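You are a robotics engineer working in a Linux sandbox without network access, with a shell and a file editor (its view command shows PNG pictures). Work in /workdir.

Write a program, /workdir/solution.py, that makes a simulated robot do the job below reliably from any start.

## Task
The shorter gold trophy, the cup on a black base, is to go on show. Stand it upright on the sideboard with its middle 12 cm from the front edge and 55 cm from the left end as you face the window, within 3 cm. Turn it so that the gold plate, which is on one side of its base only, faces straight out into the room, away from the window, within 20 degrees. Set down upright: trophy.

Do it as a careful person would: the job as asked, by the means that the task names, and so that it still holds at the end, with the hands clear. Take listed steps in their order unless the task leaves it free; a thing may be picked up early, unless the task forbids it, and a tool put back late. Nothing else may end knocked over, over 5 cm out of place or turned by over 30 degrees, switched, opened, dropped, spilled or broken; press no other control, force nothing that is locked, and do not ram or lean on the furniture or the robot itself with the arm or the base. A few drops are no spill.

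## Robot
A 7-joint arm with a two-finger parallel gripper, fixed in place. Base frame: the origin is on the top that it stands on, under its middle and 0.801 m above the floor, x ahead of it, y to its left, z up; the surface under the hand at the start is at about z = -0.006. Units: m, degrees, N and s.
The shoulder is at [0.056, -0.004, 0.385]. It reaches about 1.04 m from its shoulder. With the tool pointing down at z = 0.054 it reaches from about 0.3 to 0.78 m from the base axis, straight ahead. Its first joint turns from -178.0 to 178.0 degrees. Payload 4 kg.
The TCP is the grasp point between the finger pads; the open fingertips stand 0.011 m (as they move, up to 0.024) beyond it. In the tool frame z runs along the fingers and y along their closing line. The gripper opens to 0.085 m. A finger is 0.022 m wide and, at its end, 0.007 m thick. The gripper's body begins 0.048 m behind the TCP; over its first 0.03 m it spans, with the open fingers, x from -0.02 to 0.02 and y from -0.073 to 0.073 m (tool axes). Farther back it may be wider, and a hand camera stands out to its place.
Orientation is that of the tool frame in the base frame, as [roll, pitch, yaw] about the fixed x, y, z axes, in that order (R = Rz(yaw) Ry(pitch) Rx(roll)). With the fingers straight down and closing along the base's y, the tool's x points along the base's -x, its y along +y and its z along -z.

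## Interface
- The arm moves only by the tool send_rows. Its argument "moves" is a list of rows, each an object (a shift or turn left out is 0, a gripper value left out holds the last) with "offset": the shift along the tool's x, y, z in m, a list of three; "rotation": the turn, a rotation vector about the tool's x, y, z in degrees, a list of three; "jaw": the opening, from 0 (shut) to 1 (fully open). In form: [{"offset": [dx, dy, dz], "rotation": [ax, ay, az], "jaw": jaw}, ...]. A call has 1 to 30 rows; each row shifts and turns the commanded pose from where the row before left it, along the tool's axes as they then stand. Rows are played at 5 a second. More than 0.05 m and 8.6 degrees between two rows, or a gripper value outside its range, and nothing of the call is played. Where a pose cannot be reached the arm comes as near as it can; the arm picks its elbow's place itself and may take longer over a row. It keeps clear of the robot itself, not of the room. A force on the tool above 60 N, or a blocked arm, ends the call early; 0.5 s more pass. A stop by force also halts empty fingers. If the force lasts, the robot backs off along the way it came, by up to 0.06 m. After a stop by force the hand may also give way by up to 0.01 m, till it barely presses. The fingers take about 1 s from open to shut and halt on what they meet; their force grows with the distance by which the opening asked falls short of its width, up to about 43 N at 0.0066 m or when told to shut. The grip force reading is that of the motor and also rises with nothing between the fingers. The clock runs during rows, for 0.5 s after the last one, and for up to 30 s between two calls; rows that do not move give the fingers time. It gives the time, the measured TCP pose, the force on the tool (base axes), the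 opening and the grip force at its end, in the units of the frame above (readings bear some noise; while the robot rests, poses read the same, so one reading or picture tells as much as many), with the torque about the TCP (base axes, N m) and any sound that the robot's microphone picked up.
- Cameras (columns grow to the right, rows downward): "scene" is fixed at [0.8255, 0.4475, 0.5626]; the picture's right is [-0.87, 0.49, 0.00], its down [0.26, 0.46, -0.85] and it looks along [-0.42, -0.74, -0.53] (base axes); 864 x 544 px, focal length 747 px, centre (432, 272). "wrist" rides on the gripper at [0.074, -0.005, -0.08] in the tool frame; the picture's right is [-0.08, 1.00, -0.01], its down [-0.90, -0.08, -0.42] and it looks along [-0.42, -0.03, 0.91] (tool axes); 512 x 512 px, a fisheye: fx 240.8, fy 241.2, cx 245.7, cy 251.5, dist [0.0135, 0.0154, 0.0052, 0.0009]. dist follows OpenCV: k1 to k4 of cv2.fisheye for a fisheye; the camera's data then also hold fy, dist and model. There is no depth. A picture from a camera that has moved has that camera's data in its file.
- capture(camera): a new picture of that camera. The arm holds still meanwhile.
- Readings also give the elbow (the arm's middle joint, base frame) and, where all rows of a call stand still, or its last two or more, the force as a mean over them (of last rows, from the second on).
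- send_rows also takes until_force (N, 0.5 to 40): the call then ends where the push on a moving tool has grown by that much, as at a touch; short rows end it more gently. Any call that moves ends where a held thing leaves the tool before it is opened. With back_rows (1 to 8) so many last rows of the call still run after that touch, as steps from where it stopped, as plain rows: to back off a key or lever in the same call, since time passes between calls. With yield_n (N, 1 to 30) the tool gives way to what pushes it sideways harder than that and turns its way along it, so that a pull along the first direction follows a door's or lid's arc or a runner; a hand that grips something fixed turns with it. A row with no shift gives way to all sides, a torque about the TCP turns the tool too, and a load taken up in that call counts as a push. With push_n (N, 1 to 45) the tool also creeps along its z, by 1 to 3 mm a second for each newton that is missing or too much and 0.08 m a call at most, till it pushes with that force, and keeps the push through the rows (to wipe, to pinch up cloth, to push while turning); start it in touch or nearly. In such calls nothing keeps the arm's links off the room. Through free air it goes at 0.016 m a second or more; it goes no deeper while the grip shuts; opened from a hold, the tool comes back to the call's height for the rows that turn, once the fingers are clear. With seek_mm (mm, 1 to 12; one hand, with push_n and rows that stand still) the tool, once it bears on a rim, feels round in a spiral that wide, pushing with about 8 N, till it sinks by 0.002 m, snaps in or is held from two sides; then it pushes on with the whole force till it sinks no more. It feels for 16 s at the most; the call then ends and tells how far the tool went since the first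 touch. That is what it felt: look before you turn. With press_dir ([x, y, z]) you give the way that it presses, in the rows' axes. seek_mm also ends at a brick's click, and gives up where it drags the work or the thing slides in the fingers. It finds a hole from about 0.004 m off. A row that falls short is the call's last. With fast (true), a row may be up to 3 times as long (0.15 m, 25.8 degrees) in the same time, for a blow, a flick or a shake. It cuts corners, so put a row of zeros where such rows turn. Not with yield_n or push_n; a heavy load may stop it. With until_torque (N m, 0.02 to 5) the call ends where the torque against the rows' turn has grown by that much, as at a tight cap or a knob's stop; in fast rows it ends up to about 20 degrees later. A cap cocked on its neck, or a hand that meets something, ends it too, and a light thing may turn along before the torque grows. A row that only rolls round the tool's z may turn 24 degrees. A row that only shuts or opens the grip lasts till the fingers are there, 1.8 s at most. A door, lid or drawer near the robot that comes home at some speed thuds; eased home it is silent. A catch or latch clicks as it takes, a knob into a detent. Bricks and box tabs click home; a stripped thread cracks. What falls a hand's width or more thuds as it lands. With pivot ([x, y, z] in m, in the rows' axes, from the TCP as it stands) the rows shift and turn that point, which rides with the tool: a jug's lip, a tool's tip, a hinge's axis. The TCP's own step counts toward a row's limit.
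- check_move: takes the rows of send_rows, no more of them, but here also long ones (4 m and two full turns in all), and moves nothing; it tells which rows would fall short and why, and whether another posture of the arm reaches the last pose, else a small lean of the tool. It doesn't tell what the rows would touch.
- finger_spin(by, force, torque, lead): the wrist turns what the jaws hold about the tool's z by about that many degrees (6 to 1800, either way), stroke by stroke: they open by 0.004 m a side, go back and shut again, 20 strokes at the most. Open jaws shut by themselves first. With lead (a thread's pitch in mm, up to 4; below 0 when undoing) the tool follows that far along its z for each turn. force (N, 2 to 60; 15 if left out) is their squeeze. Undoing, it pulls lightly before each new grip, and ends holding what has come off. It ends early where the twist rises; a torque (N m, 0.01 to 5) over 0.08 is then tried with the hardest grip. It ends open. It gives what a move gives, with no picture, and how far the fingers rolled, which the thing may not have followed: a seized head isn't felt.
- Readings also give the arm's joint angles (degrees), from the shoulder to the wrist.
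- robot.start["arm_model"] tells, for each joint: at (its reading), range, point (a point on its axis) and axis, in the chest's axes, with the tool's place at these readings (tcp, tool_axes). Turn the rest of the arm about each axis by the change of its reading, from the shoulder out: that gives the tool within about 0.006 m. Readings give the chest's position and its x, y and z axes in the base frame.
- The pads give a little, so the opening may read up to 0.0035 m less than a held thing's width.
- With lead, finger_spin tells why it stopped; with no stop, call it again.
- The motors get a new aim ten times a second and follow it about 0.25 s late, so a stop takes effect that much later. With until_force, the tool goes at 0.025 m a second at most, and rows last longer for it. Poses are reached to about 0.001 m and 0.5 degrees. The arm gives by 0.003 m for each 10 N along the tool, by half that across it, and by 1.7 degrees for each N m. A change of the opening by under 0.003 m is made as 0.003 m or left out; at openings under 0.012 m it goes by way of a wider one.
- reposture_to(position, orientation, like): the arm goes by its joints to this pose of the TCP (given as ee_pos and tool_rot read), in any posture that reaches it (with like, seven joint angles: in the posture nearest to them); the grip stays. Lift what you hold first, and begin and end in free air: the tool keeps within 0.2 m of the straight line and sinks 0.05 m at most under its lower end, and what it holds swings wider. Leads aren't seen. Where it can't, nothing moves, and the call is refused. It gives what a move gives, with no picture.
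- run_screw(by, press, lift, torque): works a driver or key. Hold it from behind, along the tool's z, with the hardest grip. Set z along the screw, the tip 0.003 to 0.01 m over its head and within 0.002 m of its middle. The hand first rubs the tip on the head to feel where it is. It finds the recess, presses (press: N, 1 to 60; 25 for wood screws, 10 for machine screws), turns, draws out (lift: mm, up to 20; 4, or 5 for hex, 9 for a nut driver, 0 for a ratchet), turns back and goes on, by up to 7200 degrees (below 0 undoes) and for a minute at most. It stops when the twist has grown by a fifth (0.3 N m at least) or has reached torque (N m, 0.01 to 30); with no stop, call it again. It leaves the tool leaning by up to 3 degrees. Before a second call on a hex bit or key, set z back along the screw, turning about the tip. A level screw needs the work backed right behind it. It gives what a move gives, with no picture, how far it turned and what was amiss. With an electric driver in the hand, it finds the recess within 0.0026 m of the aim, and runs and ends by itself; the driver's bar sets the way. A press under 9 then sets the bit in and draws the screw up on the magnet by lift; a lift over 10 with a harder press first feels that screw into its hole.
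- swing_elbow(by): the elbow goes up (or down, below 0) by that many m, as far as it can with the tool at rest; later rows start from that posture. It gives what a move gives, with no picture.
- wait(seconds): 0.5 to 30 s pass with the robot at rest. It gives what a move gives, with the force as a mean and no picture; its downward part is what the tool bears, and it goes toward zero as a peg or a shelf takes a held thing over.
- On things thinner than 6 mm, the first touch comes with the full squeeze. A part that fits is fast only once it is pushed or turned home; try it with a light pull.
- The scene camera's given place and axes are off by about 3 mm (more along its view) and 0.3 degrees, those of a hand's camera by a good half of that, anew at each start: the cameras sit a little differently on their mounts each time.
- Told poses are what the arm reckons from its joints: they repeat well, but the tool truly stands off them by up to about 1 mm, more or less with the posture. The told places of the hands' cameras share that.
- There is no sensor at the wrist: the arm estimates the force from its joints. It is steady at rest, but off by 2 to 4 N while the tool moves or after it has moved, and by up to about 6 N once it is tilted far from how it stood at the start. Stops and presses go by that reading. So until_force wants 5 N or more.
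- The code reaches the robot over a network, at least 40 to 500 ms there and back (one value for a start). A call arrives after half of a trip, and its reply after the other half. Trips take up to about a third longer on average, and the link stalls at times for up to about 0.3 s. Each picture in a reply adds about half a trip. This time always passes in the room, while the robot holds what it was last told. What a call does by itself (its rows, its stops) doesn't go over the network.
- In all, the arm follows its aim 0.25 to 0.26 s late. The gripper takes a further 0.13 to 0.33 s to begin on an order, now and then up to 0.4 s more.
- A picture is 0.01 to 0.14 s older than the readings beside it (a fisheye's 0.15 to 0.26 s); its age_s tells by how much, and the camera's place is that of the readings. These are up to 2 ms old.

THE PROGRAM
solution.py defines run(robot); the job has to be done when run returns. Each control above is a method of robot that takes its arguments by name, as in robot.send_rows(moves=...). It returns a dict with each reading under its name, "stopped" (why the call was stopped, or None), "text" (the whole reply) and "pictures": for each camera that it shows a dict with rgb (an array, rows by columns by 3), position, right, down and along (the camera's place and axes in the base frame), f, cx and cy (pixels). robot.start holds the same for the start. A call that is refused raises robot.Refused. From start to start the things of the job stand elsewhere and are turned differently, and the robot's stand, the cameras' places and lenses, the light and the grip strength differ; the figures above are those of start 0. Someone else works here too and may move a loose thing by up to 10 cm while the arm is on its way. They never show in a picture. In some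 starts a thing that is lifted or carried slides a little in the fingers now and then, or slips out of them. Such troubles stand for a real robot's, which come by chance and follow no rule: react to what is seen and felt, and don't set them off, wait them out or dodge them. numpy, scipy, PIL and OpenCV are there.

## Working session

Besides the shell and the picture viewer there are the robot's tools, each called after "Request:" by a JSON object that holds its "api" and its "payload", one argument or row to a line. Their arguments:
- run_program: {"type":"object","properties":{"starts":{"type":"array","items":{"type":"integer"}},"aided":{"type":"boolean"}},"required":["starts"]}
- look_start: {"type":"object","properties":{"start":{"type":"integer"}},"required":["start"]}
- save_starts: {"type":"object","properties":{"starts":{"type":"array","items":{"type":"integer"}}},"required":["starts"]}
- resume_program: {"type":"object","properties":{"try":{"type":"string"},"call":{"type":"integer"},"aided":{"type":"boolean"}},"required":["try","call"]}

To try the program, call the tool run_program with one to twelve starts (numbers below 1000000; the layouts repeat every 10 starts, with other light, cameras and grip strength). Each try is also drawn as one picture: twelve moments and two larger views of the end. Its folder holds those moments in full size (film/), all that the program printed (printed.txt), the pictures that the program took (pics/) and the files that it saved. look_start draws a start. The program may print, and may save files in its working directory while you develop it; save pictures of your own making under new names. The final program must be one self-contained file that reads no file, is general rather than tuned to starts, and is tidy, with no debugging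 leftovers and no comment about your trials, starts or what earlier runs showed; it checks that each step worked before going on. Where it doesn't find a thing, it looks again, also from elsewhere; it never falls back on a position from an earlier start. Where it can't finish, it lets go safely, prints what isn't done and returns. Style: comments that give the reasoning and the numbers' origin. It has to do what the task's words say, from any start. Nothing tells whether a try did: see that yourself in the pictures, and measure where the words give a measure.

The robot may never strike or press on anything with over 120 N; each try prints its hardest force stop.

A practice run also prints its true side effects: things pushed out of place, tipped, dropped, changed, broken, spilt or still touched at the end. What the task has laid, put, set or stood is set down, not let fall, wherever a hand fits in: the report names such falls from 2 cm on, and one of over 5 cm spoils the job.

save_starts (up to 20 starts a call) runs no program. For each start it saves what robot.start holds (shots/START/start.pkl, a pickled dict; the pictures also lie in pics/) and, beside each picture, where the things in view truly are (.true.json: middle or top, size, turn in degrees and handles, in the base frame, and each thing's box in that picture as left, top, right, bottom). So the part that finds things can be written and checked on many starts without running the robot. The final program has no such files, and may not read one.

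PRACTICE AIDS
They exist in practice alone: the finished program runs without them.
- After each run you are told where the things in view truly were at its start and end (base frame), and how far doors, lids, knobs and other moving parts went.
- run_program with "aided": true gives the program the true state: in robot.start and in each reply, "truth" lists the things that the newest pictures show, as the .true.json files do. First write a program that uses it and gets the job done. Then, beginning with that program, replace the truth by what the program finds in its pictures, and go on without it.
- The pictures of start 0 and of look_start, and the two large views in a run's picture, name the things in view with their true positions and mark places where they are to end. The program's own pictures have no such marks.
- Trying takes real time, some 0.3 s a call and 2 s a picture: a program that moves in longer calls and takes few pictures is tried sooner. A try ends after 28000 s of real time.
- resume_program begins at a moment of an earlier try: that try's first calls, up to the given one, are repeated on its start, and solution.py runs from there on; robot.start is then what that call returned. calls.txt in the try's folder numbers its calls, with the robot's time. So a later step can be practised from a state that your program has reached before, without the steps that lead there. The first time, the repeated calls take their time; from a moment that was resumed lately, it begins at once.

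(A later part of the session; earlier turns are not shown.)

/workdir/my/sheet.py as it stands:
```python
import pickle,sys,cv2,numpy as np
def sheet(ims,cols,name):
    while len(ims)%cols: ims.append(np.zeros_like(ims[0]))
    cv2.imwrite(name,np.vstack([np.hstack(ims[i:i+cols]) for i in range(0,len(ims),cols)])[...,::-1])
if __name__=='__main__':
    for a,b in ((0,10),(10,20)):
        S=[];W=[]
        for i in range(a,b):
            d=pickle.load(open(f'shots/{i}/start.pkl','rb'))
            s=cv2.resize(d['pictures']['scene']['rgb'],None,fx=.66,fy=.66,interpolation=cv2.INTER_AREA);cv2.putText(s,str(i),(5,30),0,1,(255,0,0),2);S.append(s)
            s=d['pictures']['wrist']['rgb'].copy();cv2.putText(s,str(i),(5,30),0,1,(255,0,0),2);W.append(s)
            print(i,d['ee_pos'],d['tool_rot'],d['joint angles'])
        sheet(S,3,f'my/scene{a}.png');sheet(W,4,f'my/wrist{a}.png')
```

Request:
{"api": "run_program", "payload": {
  "starts": [0],
  "aided": true
}}

```text
start 0: the program ran to its end; ended at 22 s after 25 calls; force stops 0; side effects: none; picture: runs/003_start0/film.png
truly, at the start (base frame, m): trophy middle [0.531, -0.16, 0.085], turned 109.0 degrees; sideboard top top [0.114, -0.081, -0.006], turned 179.0 degrees
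truly, at the end (base frame, m): trophy middle [0.531, -0.16, 0.085], turned 109.0 degrees; sideboard top top [0.114, -0.081, -0.006], turned 179.0 degrees
rque: [0.1, 0.2, -0.04]
width: 0.085
grip_force: 0.1
joint angles: [41.9, 61.4, 128.4, 100.3, -51.8, 117.1, -175.7]
elbow: [0.347, 0.2369, 0.5821]
out of reach, approached as far as the arm can: row 1 (row 1: joint 6, 7 at its end (1 is at the shoulder); short by 0.035 m and 3.0 degrees)
joints allow a turn about the tool's z of: [0.0, -360.0]
chest position: [-0.0001, 0.0002, 0.3846]
chest axes: [[1.0, 0.0, 0.0], [0.0, 1.0, 0.0], [0.0, 0.0, 1.0]] ['stopped', 'text', 'time_s', 'ee_pos', 'tool_rot', 'ft_force', 'wrist_torque', 'width', 'grip_force', 'joint angles', 'elbow', 'out of reach, approached as far as the arm can', "joints allow a turn about the tool's z of", 'chest position', 'chest axes', 'truth', 'pictures'] [] err [-0.1042748  -0.24837335  0.1155    ]
taken ['stopped', 'text', 'taken', 'truth', 'pictures']
CHECK {'stopped': None, 'text': 'would fall short: row 1, 2, 3, 4, 5, 6, 7, 8, 9 (row 1: joint 6, 7 at its end (1 is at the shoulder); short by 0.023 m and 3.0 degrees; another posture of the arm reaches the last pose)', 'would fall short': 'row 1, 2, 3, 4, 5, 6, 7, 8, 9 (row 1: joint 6, 7 at its end (1 is at the shoulder); short by 0.023 m and 3.0 degrees; another posture of the arm reaches the last pose)', 'truth': [{'name': 'trophy', 'centre': [0.531, -0.16, 0.085], 'size': [0.064, 0.064, 0.183], 'yaw': 109.0, 'tilt': 0, 'foot_top_z': [-0.006, 0.177]}, {'name': 'sideboard top', 'top': [0.114, -0.081, -0.006], 'size': [2.2, 0.4], 'yaw': 179.0}], 'pictures': {}}
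time_s: 20.9
ee_pos: [0.4185, -0.0335, 0.3966]
tool_rot: [178.8, 1.2, 106.1]
ft_force: [-0.2, -0.4, 0.6]
wrist_torque: [0.02, 0.16, -0.12]
width: 0.085
grip_force: 0.0
joint angles: [42.0, 64.7, 129.9, 102.1, -53.6, 117.4, -175.2]
elbow: [0.3551, 0.2441, 0.56]
out of reach, approached as far as the arm can: row 1 (row 1: joint 6, 7 at its end (1 is at the shoulder); short by 0.023 m and 3.0 degrees)
joints allow a turn about the tool's z of: [0.0, -360.0]
chest position: [-0.0001, 0.0002, 0.3846]
chest axes: [[1.0, 0.0, 0.0], [0.0, 1.0, 0.0], [0.0, 0.0, 1.0]] ['stopped', 'text', 'time_s', 'ee_pos', 'tool_rot', 'ft_force', 'wrist_torque', 'width', 'grip_force', 'joint angles', 'elbow', 'out of reach, approached as far as the arm can', "joints allow a turn about the tool's z of", 'chest position', 'chest axes', 'truth', 'pictures'] [] err [-0.11805389 -0.09514714  0.2826    ]
taken ['stopped', 'text', 'taken', 'truth', 'pictures']
taken ['stopped', 'text', 'taken', 'truth', 'pictures']
```

```bash
cd /workdir; ls runs/003_start0 runs/003_start0/pics; cat runs/003_start0/calls.txt | cut -c1-150; grep -E "^(ee_pos|tool_rot|joint angles|out of reach|joints allow)" runs/003_start0/printed.txt | cut -c1-200
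```

```text
runs/003_start0:
calls.txt
film
film.png
pics
printed.txt
shots.pkl
solution.py

runs/003_start0/pics:
000_scene.json
000_scene.png
000_wrist.json
000_wrist.png
006_wrist.json
006_wrist.png
009_wrist.json
009_wrist.png
012_wrist.json
012_wrist.png
016_wrist.json
016_wrist.png
017_scene.json
017_scene.png
020_wrist.json
020_wrist.png
023_wrist.json
023_wrist.png
027_wrist.json
027_wrist.png
028_scene.json
028_scene.png
1 0.2 s check_move
2 3.0 s send_rows
3 3.4 s check_move
4 7.3 s send_rows
5 7.7 s capture
6 8.3 s check_move
7 9.4 s send_rows
8 9.8 s capture
9 10.3 s check_move
10 11.4 s send_rows
11 11.8 s capture
12 12.4 s check_move
13 13.5 s send_rows
14 13.9 s capture
15 14.6 s capture
16 15.3 s check_move
17 16.4 s send_rows
18 16.9 s capture
19 17.5 s check_move
20 18.7 s send_rows
21 19.1 s capture
22 19.8 s check_move
23 20.9 s send_rows
24 21.3 s capture
25 21.9 s capture
ee_pos: [0.4151, -0.0362, 0.414]
tool_rot: [-180.0, 0.0, 180.0]
joint angles: [-15.3, 7.6, -10.7, 97.0, 1.5, 75.5, -175.7]
joints allow a turn about the tool's z of: [0.0, -360.0]
ee_pos: [0.4148, -0.0368, 0.4134]
tool_rot: [180.0, 0.2, 107.5]
joint angles: [41.9, 61.5, 128.3, 98.9, -51.1, 117.5, -175.4]
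out of reach, approached as far as the arm can: row 10 (row 10: joint 6, 7 at its end (1 is at the shoulder); short by 0.001 m and 3.0 degrees)
joints allow a turn about the tool's z of: [0.0, -360.0]
ee_pos: [0.4145, -0.0373, 0.4133]
tool_rot: [179.8, 0.1, 107.1]
joint angles: [41.9, 61.4, 128.3, 99.1, -51.1, 117.4, -175.7]
out of reach, approached as far as the arm can: row 1 (row 1: joint 6, 7 at its end (1 is at the shoulder); short by 0.004 m and 8.0 degrees)
joints allow a turn about the tool's z of: [0.0, -360.0]
ee_pos: [0.4132, -0.0375, 0.412]
tool_rot: [179.4, -0.3, 107.1]
joint angles: [41.8, 61.1, 128.2, 99.7, -51.1, 117.2, -175.3]
out of reach, approached as far as the arm can: row 1 (row 1: joint 6, 7 at its end (1 is at the shoulder); short by 0.004 m and 7.0 degrees)
joints allow a turn about the tool's z of: [0.0, -360.0]
ee_pos: [0.414, -0.0382, 0.4121]
tool_rot: [179.5, -0.3, 106.6]
joint angles: [41.6, 61.3, 128.2, 99.5, -51.3, 117.4, -175.7]
out of reach, approached as far as the arm can: row 1 (row 1: joint 6, 7 at its end (1 is at the shoulder); short by 0.02 m and 7.0 degrees)
joints allow a turn about the tool's z of: [0.0, -360.0]
ee_pos: [0.4149, -0.0387, 0.4117]
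tool_rot: [178.7, -0.3, 106.6]
joint angles: [41.6, 61.1, 128.3, 100.0, -51.7, 117.1, -175.6]
out of reach, approached as far as the arm can: row 1 (row 1: joint 6, 7 at its end (1 is at the shoulder); short by 0.033 m and 8.0 degrees)
joints allow a turn about the tool's z of: [0.0, -360.0]
ee_pos: [0.4149, -0.0364, 0.4095]
tool_rot: [178.7, -0.2, 106.6]
joint angles: [41.9, 61.4, 128.4, 100.3, -51.8, 117.1, -175.7]
out of reach, approached as far as the arm can: row 1 (row 1: joint 6, 7 at its end (1 is at the shoulder); short by 0.035 m and 3.0 degrees)
joints allow a turn about the tool's z of: [0.0, -360.0]
ee_pos: [0.4185, -0.0335, 0.3966]
tool_rot: [178.8, 1.2, 106.1]
joint angles: [42.0, 64.7, 129.9, 102.1, -53.6, 117.4, -175.2]
out of reach, approached as far as the arm can: row 1 (row 1: joint 6, 7 at its end (1 is at the shoulder); short by 0.023 m and 3.0 degrees)
joints allow a turn about the tool's z of: [0.0, -360.0]
```

```bash
cd /workdir; cat > my/explore_head.py <<'E'
import numpy as np, pickle
from scipy.spatial.transform import Rotation as Rot
Z=np.array([0,0,1.])
def wrap(a): return (a+180)%360-180
def att(yaw,lean=(0,0)):
    # lean: horizontal vector (deg) toward which the fingers point
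    return Rot.from_rotvec([lean[1],-lean[0],0],degrees=True)*Rot.from_euler('xz',[180,yaw],degrees=True)
class Arm:
    def __init__(s,robot): s.robot=robot; s.r=robot.start; s.shots=[]
    def pose(s):
        p=np.array(s.r['ee_pos']);R=Rot.from_euler('xyz',s.r['tool_rot'],degrees=True)
        z=R.apply(Z); h=np.hypot(z[0],z[1]); lean=z[:2]/max(h,1e-9)*np.degrees(np.arctan2(h,-z[2]))
        x=(Rot.from_rotvec([lean[1],-lean[0],0],degrees=True).inv()*R).apply([1,0,0])
        q=s.r['joint angles']; g=q[0]-q[2]*np.cos(np.radians(q[1]))+q[6]
        yaw=g+wrap(np.degrees(np.arctan2(x[1],x[0]))-g)
        return p,yaw,lean
    def go(s,p,yaw,lean=(0,0),step=.04,**kw):
        p0,y0,l0=s.pose(); lean=np.array(lean,float)
        k=int(max(np.linalg.norm(p-p0)/step,(abs(yaw-y0)+np.linalg.norm(lean-l0))/8))+1
        rows=[];Rc=att(y0,l0)
        for i in range(1,k+1):
            Rn=att(y0+(yaw-y0)*i/k,l0+(lean-l0)*i/k)
            rows.append(dict(offset=Rc.inv().apply((p-p0)/k).tolist(),rotation=(Rc.inv()*Rn).as_rotvec(degrees=True).tolist()));Rc=Rn
        for i in range(0,k,30): s.send(rows[i:i+30],**kw)
    def send(s,rows,**kw):
        s.r=r=s.robot.send_rows(moves=rows,**kw)
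        print(r['time_s'],r['ee_pos'],r['tool_rot'],r['joint angles'],r['ft_force'],r['wrist_torque'],r['width'],r['grip_force'],r['stopped'],[ (k,r[k]) for k in r if k not in s.robot.start and k!='truth'])
    def cap(s,c='wrist'):
        r=s.robot.capture(camera=c); r['state']={k:v for k,v in s.r.items() if k!='pictures'}; s.shots.append(r); return r
E
cat my/explore_head.py - > solution.py <<'E'
def run(robot):
    sb=[t for t in robot.start['truth'] if t['name']=='sideboard top'][0]
    A=wrap(sb['yaw']+180);a=np.radians(A); u=np.array([np.cos(a),np.sin(a),0]); n=np.array([-u[1],u[0],0]); o=np.array(sb['top'])
    P=lambda a,b,c:o+a*u+b*n+c*Z
    L=lambda a,b:(a*u+b*n)[:2]
    m=Arm(robot)
    m.go(P(.3,.1,.42),A,L(25,0));m.cap()
    m.go(P(.35,.1,.42),A,L(55,0));m.cap()
    m.go(P(.6,.1,.45),A,L(50,0));m.cap();m.cap('scene')
    m.go(P(.85,.12,.35),A,L(60,0));m.cap()
    m.go(P(.4,.3,.30),A+90,L(0,-10));m.cap()
    m.go(P(.42,.08,.14),A+90,L(0,-20));r=m.cap();m.cap('scene')
    t=[t for t in r['truth'] if t['name']=='trophy' and t['size'][2]<.25][0];print(t)
    c=np.array(t['centre']);c[2]=t['foot_top_z'][1]
    m.go(P(.42,.08,.26),A+90)
    m.go(c+.05*Z,A+90);r=m.cap()
    t=[t for t in r['truth'] if t['name']=='trophy' and t['size'][2]<.25][0];print(t)
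    c=np.array(t['centre']);c[2]=t['foot_top_z'][1]
    m.go(c+.05*Z,A+90)
    m.go(c-.003*Z,A+90,step=.015);m.cap()
    m.send([{'jaw':1}]*3)
    m.send([{'jaw':0}]*4);m.cap();m.cap('scene')
    m.go(c+.02*Z,A+90,step=.005);m.send([{'jaw':0}]*3);r=m.cap();m.cap('scene');print(r['truth'])
    m.go(c+.02*Z+.1*n,A+30,step=.01);m.send([{'jaw':0}]*3);r=m.cap();print(r['truth'])
    m.go(c-.01*Z+.1*n,A+30,step=.002,until_force=5);m.send([{'jaw':0}]*3);r=m.cap();print(r['truth'])
    m.send([{'jaw':1}]*3)
    m.go(c+.06*Z+.1*n,A+30,step=.01)
    pickle.dump(m.shots,open('shots.pkl','wb'))
E
```

```text
(no output)
```

Request:
{"api": "run_program", "payload": {
  "starts": [0],
  "aided": true
}}

```text
start 0: the program ran to its end; ended at 64 s after 36 calls; force stops 0; side effects: none; picture: runs/004_start0/film.png
truly, at the start (base frame, m): trophy middle [0.531, -0.16, 0.085], turned 109.0 degrees; sideboard top top [0.114, -0.081, -0.006], turned 179.0 degrees
truly, at the end (base frame, m): trophy middle [0.534, -0.05, 0.085], turned 49.0 degrees; sideboard top top [0.114, -0.081, -0.006], turned 179.0 degrees; trophy middle [0.796, -0.277, 0.147], turned 179.0 degrees
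truly, parts that move: disc tray slides from 0 (shut) to 148 (open) mm: 0 at the start, 0 to 0 on the way, 0 at the end; disc player play button slides from 0 (shut) to 3 (open) mm: -0 at the start, -0 to -0 on the way, -0 at the end; disc player eject button slides from 0 (shut) to 3 (open) mm: -0 at the start, -0 to -0 on the way, -0 at the end; disc player power button slides from 0 (shut) to 3 (open) mm: -0 at the start, -0 to -0 on the way, -0 at the end
3, -0.16] 0.0636 41.2 None [('mean force', [0.62, -0.58, -1.47]), ("joints allow a turn about the tool's z of", [210.0, -190.0]), ('hardest press of base, trunk or arm so far', '77 N'), ('stops so far', 3)]
[{'name': 'trophy', 'centre': [0.535, -0.055, 0.096], 'size': [0.064, 0.064, 0.183], 'yaw': 49.0, 'tilt': 3, 'foot_top_z': [0.002, 0.189]}, {'name': 'sideboard top', 'top': [0.114, -0.081, -0.006], 'size': [2.2, 0.4], 'yaw': 179.0}, {'name': 'trophy', 'centre': [0.796, -0.277, 0.147], 'size': [0.064, 0.064, 0.306], 'yaw': 179.0, 'tilt': 0, 'foot_top_z': [-0.006, 0.3]}]
57.4 [0.5338, -0.0604, 0.1894] [-179.8, -0.1, 28.9] [135.6, -52.4, 119.7, 98.9, 51.5, 61.1, -4.9] [0.2, -0.2, -1.4] [0.05, 0.15, -0.17] 0.0636 41.7 stopped in row 7: the force on the tool changed by as much as was asked; the commanded pose now lies on the row's line, as far along as the tool got [("joints allow a turn about the tool's z of", [210.0, -190.0]), ('hardest press of base, trunk or arm so far', '77 N'), ('stops so far', 3), ('stopped in row 7', "the force on the tool changed by as much as was asked; the commanded pose now lies on the row's line, as far along as the tool got")]
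58.9 [0.5339, -0.0603, 0.1896] [-179.8, -0.1, 28.9] [135.6, -52.4, 119.7, 98.9, 51.5, 61.1, -4.9] [0.2, -0.1, -1.5] [0.04, 0.15, -0.16] 0.0636 41.7 None [('mean force', [0.18, -0.15, -1.45]), ("joints allow a turn about the tool's z of", [210.0, -190.0]), ('hardest press of base, trunk or arm so far', '77 N'), ('stops so far', 3)]
[{'name': 'trophy', 'centre': [0.535, -0.055, 0.087], 'size': [0.064, 0.064, 0.183], 'yaw': 49.0, 'tilt': 3, 'foot_top_z': [-0.006, 0.181]}, {'name': 'sideboard top', 'top': [0.114, -0.081, -0.006], 'size': [2.2, 0.4], 'yaw': 179.0}, {'name': 'trophy', 'centre': [0.796, -0.277, 0.147], 'size': [0.064, 0.064, 0.306], 'yaw': 179.0, 'tilt': 0, 'foot_top_z': [-0.006, 0.3]}]
61.6 [0.5339, -0.0603, 0.1896] [-179.8, -0.1, 28.9] [135.6, -52.4, 119.7, 98.9, 51.5, 61.1, -4.9] [-0.1, -0.3, 0.5] [0.09, 0.12, -0.16] 0.085 0.1 None [('mean force', [-0.03, -0.25, 0.1]), ("joints allow a turn about the tool's z of", [210.0, -190.0]), ('hardest press of base, trunk or arm so far', '77 N'), ('stops so far', 3)]
63.5 [0.5317, -0.0604, 0.2371] [-179.8, -0.1, 28.9] [133.6, -48.7, 115.5, 96.6, 47.4, 66.4, -2.2] [1.3, -1.4, 0.5] [0.3, 0.22, -0.2] 0.085 0.0 None [("joints allow a turn about the tool's z of", [210.0, -200.0]), ('hardest press of base, trunk or arm so far', '77 N'), ('stops so far', 3)]
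```

```bash
cd /workdir; sed -e "s/(\"joints allow[^)]*)//" runs/004_start0/printed.txt | cut -c1-330 | head -24; cat > my/show.py <<'E'
import pickle,sys,cv2,numpy as np
sys.path.insert(0,'my')
from sheet import sheet
S=pickle.load(open(sys.argv[1]+'/shots.pkl','rb'))
W=[]
for i,r in enumerate(S):
    if 'wrist' in r['pictures']:
        s=r['pictures']['wrist']['rgb'].copy();cv2.putText(s,str(i),(5,30),0,1,(255,0,0),2);W.append(s)
sheet(W,4,'my/w.png')
E
python3 my/show.py runs/004_start0
```

```text
6.0 [0.4165, 0.0139, 0.4146] [-179.9, -25.1, -1.1] [-16.6, -9.7, -16.5, 118.6, -3.2, 45.6, 0.3] [1.2, 0.0, 1.2] [0.18, 0.5, -0.42] 0.085 0.1 None []
12.6 [0.4652, 0.0127, 0.4142] [-179.8, -54.9, -1.1] [95.3, -35.4, 53.0, 143.6, 95.6, 54.7, -100.3] [1.5, 0.8, 0.9] [0.02, 0.42, -0.26] 0.085 0.0 None []
15.7 [0.7156, 0.008, 0.4432] [179.5, -49.8, -0.8] [131.8, -43.6, 95.4, 98.8, 89.4, 50.2, -65.6] [1.6, -1.0, 0.8] [0.05, 0.33, -0.09] 0.085 0.1 None []
19.2 [0.9661, 0.0241, 0.3449] [179.8, -59.8, -0.9] [158.1, -70.9, 110.5, 57.9, 110.3, 38.7, -57.8] [0.0, 0.3, 0.1] [0.04, 0.01, -0.44] 0.085 0.0 None []
24.5 [0.5188, 0.2115, 0.2917] [179.6, 9.8, 89.1] [172.7, -58.3, 99.9, 81.1, 60.7, 95.5, 19.3] [1.6, 0.5, 1.3] [0.12, 0.17, -0.33] 0.085 0.0 None []
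28.2 [0.5364, -0.0075, 0.1346] [179.9, 20.1, 89.1] [153.0, -68.4, 111.6, 99.5, 78.9, 84.8, 22.8] [0.0, -0.6, 1.1] [0.39, 0.29, 0.09] 0.085 0.1 None []
{'name': 'trophy', 'centre': [0.531, -0.16, 0.085], 'size': [0.064, 0.064, 0.183], 'yaw': 109.0, 'tilt': 0, 'foot_top_z': [-0.006, 0.177]}
31.0 [0.535, -0.0091, 0.2544] [179.9, 0.0, 89.1] [135.7, -62.2, 93.0, 95.6, 62.5, 84.7, 39.8] [1.6, -0.4, -0.3] [0.16, 0.28, -0.04] 0.085 0.0 None []
33.6 [0.5375, -0.1241, 0.2356] [179.7, 0.3, 90.8] [124.4, -61.7, 98.6, 93.5, 62.3, 80.7, 57.4] [1.1, -0.6, 0.7] [0.26, 0.19, -0.01] 0.085 0.1 stopped in row 4: the arm was blocked (upper arm on something outside); the commanded pose is now the measured one [, ('the upper arm leant on something, up to 79 N', ''), ('hardest press 
{'name': 'trophy', 'centre': [0.531, -0.16, 0.085], 'size': [0.064, 0.064, 0.183], 'yaw': 109.0, 'tilt': 0, 'foot_top_z': [-0.006, 0.177]}
36.5 [0.5352, -0.1498, 0.2315] [179.8, 0.5, 90.3] [122.5, -60.0, 102.3, 92.7, 60.4, 78.1, 61.6] [-0.3, 0.2, -1.7] [0.14, -0.02, -0.22] 0.085 0.0 stopped in row 1: the arm was blocked (upper arm on something outside); the commanded pose is now the measured one [, ('the upper arm leant on something, up to 76 N', ''), ('hardest pre
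39.4 [0.5363, -0.1594, 0.1882] [179.1, 1.8, 89.6] [123.3, -60.9, 108.7, 95.5, 63.2, 71.1, 60.0] [0.7, 0.6, -0.5] [0.1, 0.01, -0.06] 0.085 0.1 stopped in row 4: the arm was blocked (upper arm on something outside); the commanded pose is now the measured one [, ('the upper arm leant on something, up to 64 N', ''), ('hardest press 
42.3 [0.5362, -0.1605, 0.1881] [179.1, 1.7, 89.6] [123.1, -61.0, 108.6, 95.5, 63.3, 71.1, 60.1] [0.9, 0.7, -0.6] [0.07, 0.08, -0.1] 0.085 0.0 None [('mean force', [0.67, 0.61, -0.57]), , ('hardest press of base, trunk or arm so far', '77 N'), ('stops so far', 3)]
44.8 [0.536, -0.1604, 0.1884] [179.1, 1.7, 89.6] [123.1, -61.0, 108.6, 95.5, 63.2, 71.2, 60.1] [0.3, 0.9, 2.0] [0.05, 0.09, -0.1] 0.0636 41.7 None [('mean force', [0.51, 0.8, 0.87]), , ('hardest press of base, trunk or arm so far', '77 N'), ('stops so far', 3)]
47.2 [0.5306, -0.1595, 0.196] [180.0, 0.3, 89.1] [122.2, -60.8, 107.5, 94.8, 61.2, 72.5, 61.2] [1.1, 0.1, -2.2] [0.12, 0.13, -0.15] 0.0636 41.6 None [, ('hardest press of base, trunk or arm so far', '77 N'), ('stops so far', 3)]
48.7 [0.5309, -0.1595, 0.196] [-180.0, 0.4, 89.1] [122.2, -60.8, 107.5, 94.8, 61.2, 72.5, 61.2] [1.1, 0.0, -2.3] [0.12, 0.14, -0.17] 0.0636 40.9 None [('mean force', [1.07, 0.02, -2.32]), , ('hardest press of base, trunk or arm so far', '77 N'), ('stops so far', 3)]
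[{'name': 'trophy', 'centre': [0.527, -0.156, 0.094], 'size': [0.064, 0.064, 0.183], 'yaw': 109.0, 'tilt': 3, 'foot_top_z': [0.001, 0.187]}, {'name': 'sideboard top', 'top': [0.114, -0.081, -0.006], 'size': [2.2, 0.4], 'yaw': 179.0}, {'name': 'trophy', 'centre': [0.796, -0.277, 0.147], 'size': [0.064, 0.064, 0.306], 'yaw': 179.0
53.0 [0.5328, -0.0603, 0.1981] [-179.7, -0.1, 28.9] [135.2, -51.5, 119.1, 98.7, 50.5, 61.8, -4.3] [0.7, -0.9, -2.2] [0.25, 0.24, -0.13] 0.0636 41.8 None [, ('hardest press of base, trunk or arm so far', '77 N'), ('stops so far', 3)]
54.5 [0.5335, -0.0606, 0.1977] [-179.8, -0.1, 28.9] [135.3, -51.6, 119.2, 98.5, 50.6, 61.9, -4.2] [0.6, -0.6, -1.4] [0.22, 0.23, -0.16] 0.0636 41.2 None [('mean force', [0.62, -0.58, -1.47]), , ('hardest press of base, trunk or arm so far', '77 N'), ('stops so far', 3)]
[{'name': 'trophy', 'centre': [0.535, -0.055, 0.096], 'size': [0.064, 0.064, 0.183], 'yaw': 49.0, 'tilt': 3, 'foot_top_z': [0.002, 0.189]}, {'name': 'sideboard top', 'top': [0.114, -0.081, -0.006], 'size': [2.2, 0.4], 'yaw': 179.0}, {'name': 'trophy', 'centre': [0.796, -0.277, 0.147], 'size': [0.064, 0.064, 0.306], 'yaw': 179.0,
57.4 [0.5338, -0.0604, 0.1894] [-179.8, -0.1, 28.9] [135.6, -52.4, 119.7, 98.9, 51.5, 61.1, -4.9] [0.2, -0.2, -1.4] [0.05, 0.15, -0.17] 0.0636 41.7 stopped in row 7: the force on the tool changed by as much as was asked; the commanded pose now lies on the row's line, as far along as the tool got [, ('hardest press of base, trunk
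58.9 [0.5339, -0.0603, 0.1896] [-179.8, -0.1, 28.9] [135.6, -52.4, 119.7, 98.9, 51.5, 61.1, -4.9] [0.2, -0.1, -1.5] [0.04, 0.15, -0.16] 0.0636 41.7 None [('mean force', [0.18, -0.15, -1.45]), , ('hardest press of base, trunk or arm so far', '77 N'), ('stops so far', 3)]
[{'name': 'trophy', 'centre': [0.535, -0.055, 0.087], 'size': [0.064, 0.064, 0.183], 'yaw': 49.0, 'tilt': 3, 'foot_top_z': [-0.006, 0.181]}, {'name': 'sideboard top', 'top': [0.114, -0.081, -0.006], 'size': [2.2, 0.4], 'yaw': 179.0}, {'name': 'trophy', 'centre': [0.796, -0.277, 0.147], 'size': [0.064, 0.064, 0.306], 'yaw': 179.0
61.6 [0.5339, -0.0603, 0.1896] [-179.8, -0.1, 28.9] [135.6, -52.4, 119.7, 98.9, 51.5, 61.1, -4.9] [-0.1, -0.3, 0.5] [0.09, 0.12, -0.16] 0.085 0.1 None [('mean force', [-0.03, -0.25, 0.1]), , ('hardest press of base, trunk or arm so far', '77 N'), ('stops so far', 3)]
```

View /workdir/my/w.png

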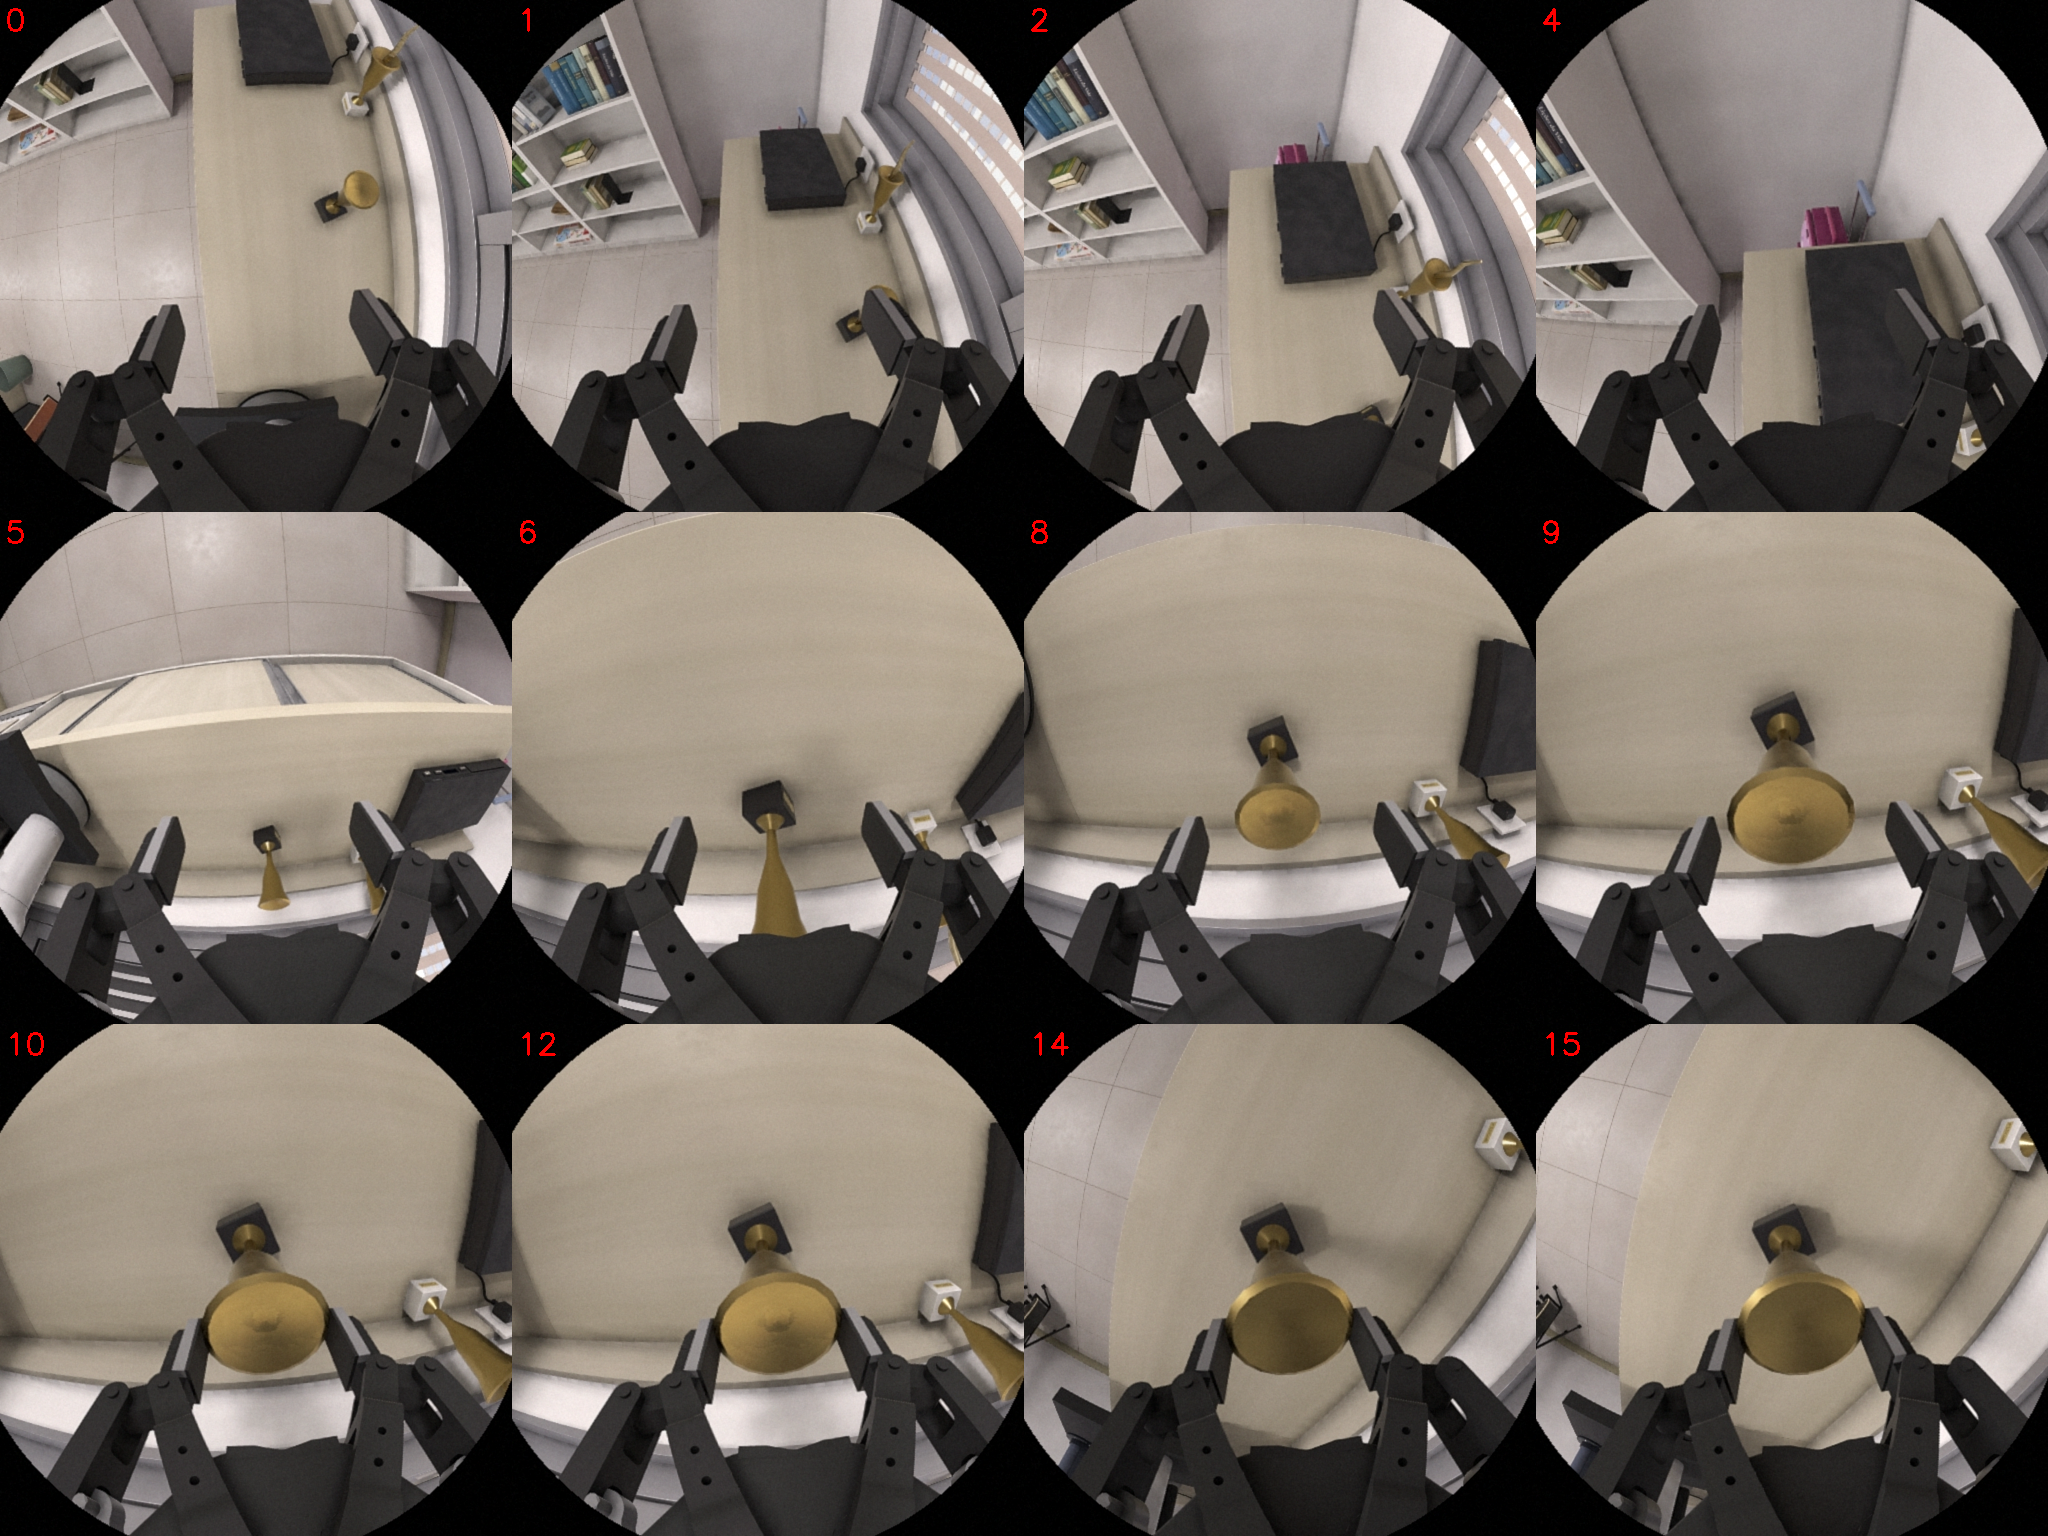

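View /workdir/runs/004_start0/film.png

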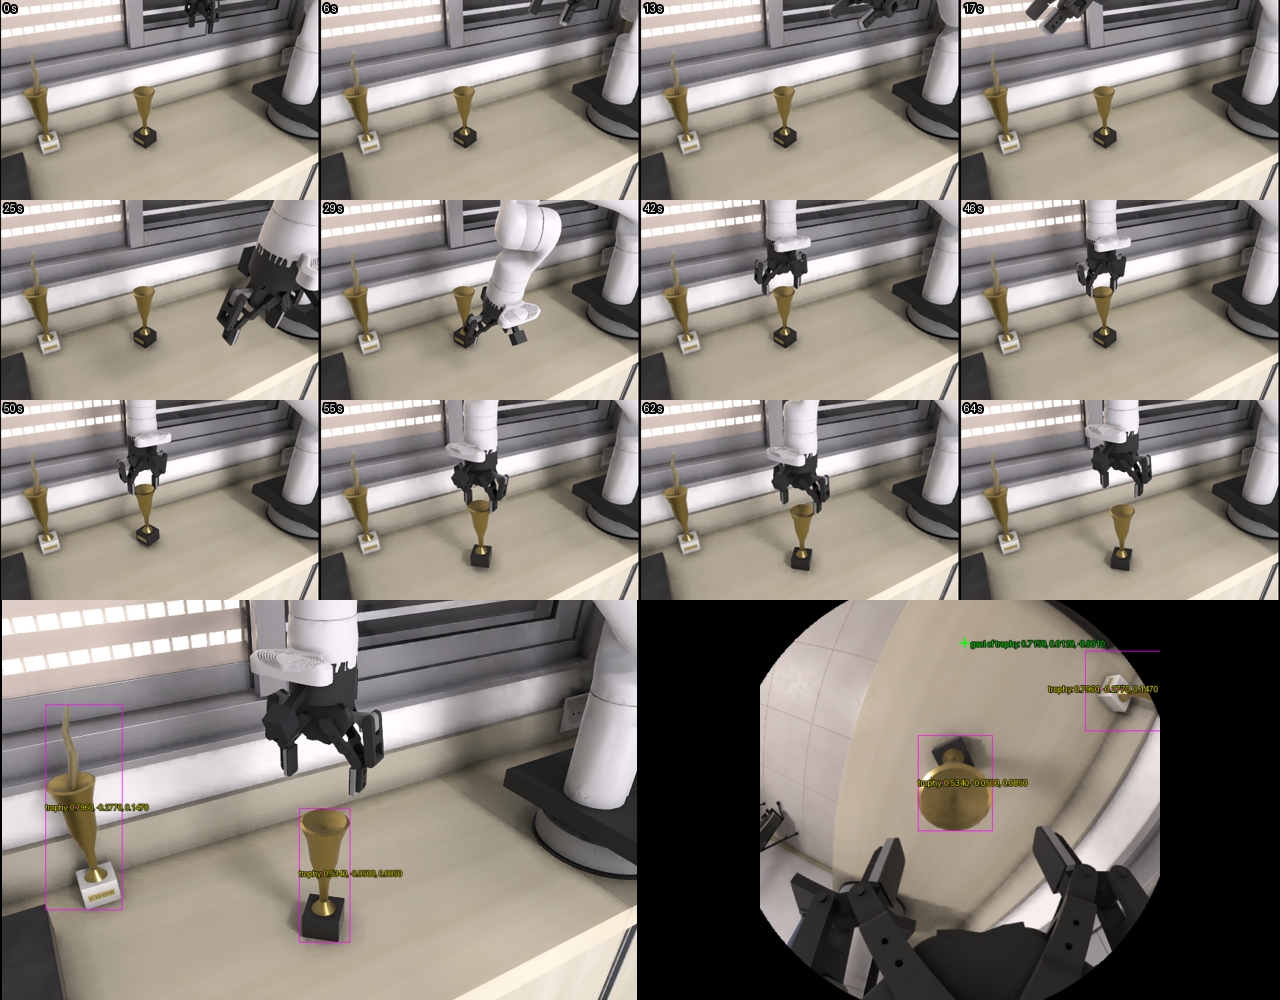

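```bash
cd /workdir; cat > my/cam.py <<'E'
import numpy as np,cv2,pickle,json
def proj(c,P):
    d=np.asarray(P,float)-c['position'];x=d@c['right'];y=d@c['down'];z=d@c['along']
    if c.get('model')=='fisheye':
        r=np.hypot(x,y)+1e-12;t=np.arctan2(r,z);k=c['dist'];t2=t*t
        s=t*(1+t2*(k[0]+t2*(k[1]+t2*(k[2]+t2*k[3]))))/r
    else: s=1/np.maximum(z,1e-6)
    return np.stack([c['cx']+c['f']*x*s,c['cy']+c.get('fy',c['f'])*y*s],-1)
def warp(c,P,off=0):
    uv=proj(c,P).astype(np.float32)+off
    return cv2.remap(c['rgb'],uv[...,0],uv[...,1],cv2.INTER_CUBIC)
def load(i):
    d=pickle.load(open(f'shots/{i}/start.pkl','rb'))
    T=json.load(open(f'shots/{i}/pics/000_scene.true.json'))['things']
    return d,T
E
cat > my/prof.py <<'E'
import sys;sys.path.insert(0,'my')
from cam import *
from sheet import sheet
ims=[]
for i in (0,2,7,9,10,15):
    d,T=load(i);t=[t for t in T if t['name']=='trophy' and t['size'][2]<.25][0];c=d['pictures']['scene']
    H=t['size'][2];o=np.array([*t['centre'][:2],t['foot_top_z'][0]])
    v=o-c['position'];v[2]=0;v/=np.linalg.norm(v);s=np.array([v[1],-v[0],0])
    a,b=np.meshgrid(np.linspace(-.25,.25,351),np.linspace(1.2,-.2,981))
    im=warp(c,o+H*(a[...,None]*s+b[...,None]*np.array([0,0,1])),-.5)
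    for h in np.arange(0,1.01,.1):
        y=int((1.2-h)*700);cv2.putText(im,'%.1f'%h,(0,y),0,.4,(255,0,0));
        for x in np.arange(-.2,.21,.05): cv2.circle(im,(int(175+700*x+.5),y),1,(0,0,255),-1)
    ims.append(im)
sheet(ims,6,'my/p.png')
for i in range(20):
    d,T=load(i);c=d['pictures']['scene'];w=d['pictures']['wrist']
    R=np.diag([-1,1,-1.])
    print(i,c.get('model'),c.get('dist'),c['f'],w['f'],w['cx'],w['cy'],R@(w['position']-d['ee_pos']),R@w['along'],[t['name'][:4] for t in T])
E
python3 my/prof.py; cat > my/ortho.py <<'E'
import sys;sys.path.insert(0,'my')
from cam import *
from sheet import sheet
S=pickle.load(open('runs/004_start0/shots.pkl','rb'))
a=np.radians(-1);u=np.array([np.cos(a),np.sin(a),0]);n=np.array([-u[1],u[0],0]);o=np.array([.114,-.081,-.006])
A,B=np.meshgrid(np.arange(-.1,1.3,.002),np.arange(.36,-.4,-.002))
ims=[]
for i in (0,1,2,4):
    im=warp(S[i]['pictures']['wrist'],o+A[...,None]*u+B[...,None]*n)
    for x in np.arange(0,1.3,.1):
        for y in np.arange(-.3,.31,.1): cv2.circle(im,(int((x+.1)*500+.5),int((.36-y)*500+.5)),1+(abs(y)<.01),(255,0,0),-1)
    ims.append(im)
sheet(ims,2,'my/o.png')
E
python3 my/ortho.py
```

```text
0 None None 747.3 240.8 245.7 251.5 [ 0.0743 -0.005  -0.08  ] [-0.4205 -0.0314  0.9067] ['trop', 'side']
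1 None None 747.3 210.7 271.4 252.1 [ 0.0793  0.0027 -0.0858] [-0.433   0.0095  0.9014] ['trop', 'trop']
2 None None 747.3 243.6 264.1 257.5 [ 0.0794 -0.0028 -0.0832] [-0.5072  0.0059  0.8619] ['trop']
3 None None 747.3 242.3 264.6 252.3 [ 0.0774 -0.0031 -0.0852] [-0.3516 -0.0164  0.936 ] ['trop', 'side', 'trop']
4 None None 747.3 229.5 260.1 256.7 [ 0.0741  0.003  -0.0818] [-0.5032  0.0148  0.864 ] ['trop']
5 None None 747.3 205.3 263.6 267.0 [ 0.0793  0.0036 -0.086 ] [-0.4279 -0.0483  0.9026] ['trop']
6 None None 747.3 238.4 264.1 265.0 [ 0.0751  0.0019 -0.0854] [-0.3767 -0.0179  0.9262] ['trop', 'side']
7 None None 709.9 225.9 250.5 258.7 [ 0.0758 -0.0015 -0.0844] [-0.3789 -0.0614  0.9234] ['trop', 'side']
8 None None 747.3 219.6 255.6 257.0 [ 0.0822  0.0024 -0.0833] [-0.4813 -0.0626  0.8743] ['trop', 'trop']
9 None None 747.3 222.9 270.5 240.6 [ 0.0783 -0.0012 -0.0837] [-0.4965 -0.0167  0.8679] ['trop', 'side', 'trop', 'disc']
10 None None 747.3 214.7 268.9 260.1 [ 0.079   0.0008 -0.0814] [-0.497  -0.0248  0.8674] ['trop', 'side', 'trop']
11 None None 747.3 234.4 260.9 253.0 [ 0.0832  0.0045 -0.0846] [-0.3694  0.0356  0.9286] ['trop', 'trop']
12 None None 747.3 222.4 262.8 262.8 [ 0.0749  0.0062 -0.0804] [-0.4125  0.037   0.9102] ['trop', 'side', 'trop', 'disc', 'disc']
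13 None None 747.3 247.4 255.5 252.2 [ 0.0831 -0.0049 -0.0857] [-0.3993  0.0319  0.9162] ['trop', 'side']
14 None None 747.3 224.3 251.1 268.9 [ 0.0794 -0.0039 -0.0839] [-0.4218 -0.0585  0.9048] ['trop', 'trop']
15 None None 747.3 228.4 255.7 265.8 [ 0.0813  0.0042 -0.0857] [-0.3512  0.0113  0.9362] ['trop']
16 None None 747.3 230.5 244.7 257.6 [ 0.0814  0.0031 -0.0841] [-0.4275 -0.0431  0.903 ] ['trop', 'side']
17 None None 747.3 228.9 249.2 264.3 [ 0.0766 -0.0006 -0.0851] [-0.4666  0.0234  0.8842] ['trop', 'side']
18 None None 747.3 216.3 257.8 255.3 [ 0.0758 -0.0052 -0.0824] [-0.4836  0.0228  0.8751] ['trop', 'trop']
19 None None 747.3 226.2 244.6 256.4 [ 0.0797  0.0039 -0.0833] [-0.4882 -0.0604  0.8707] ['trop', 'trop']
```

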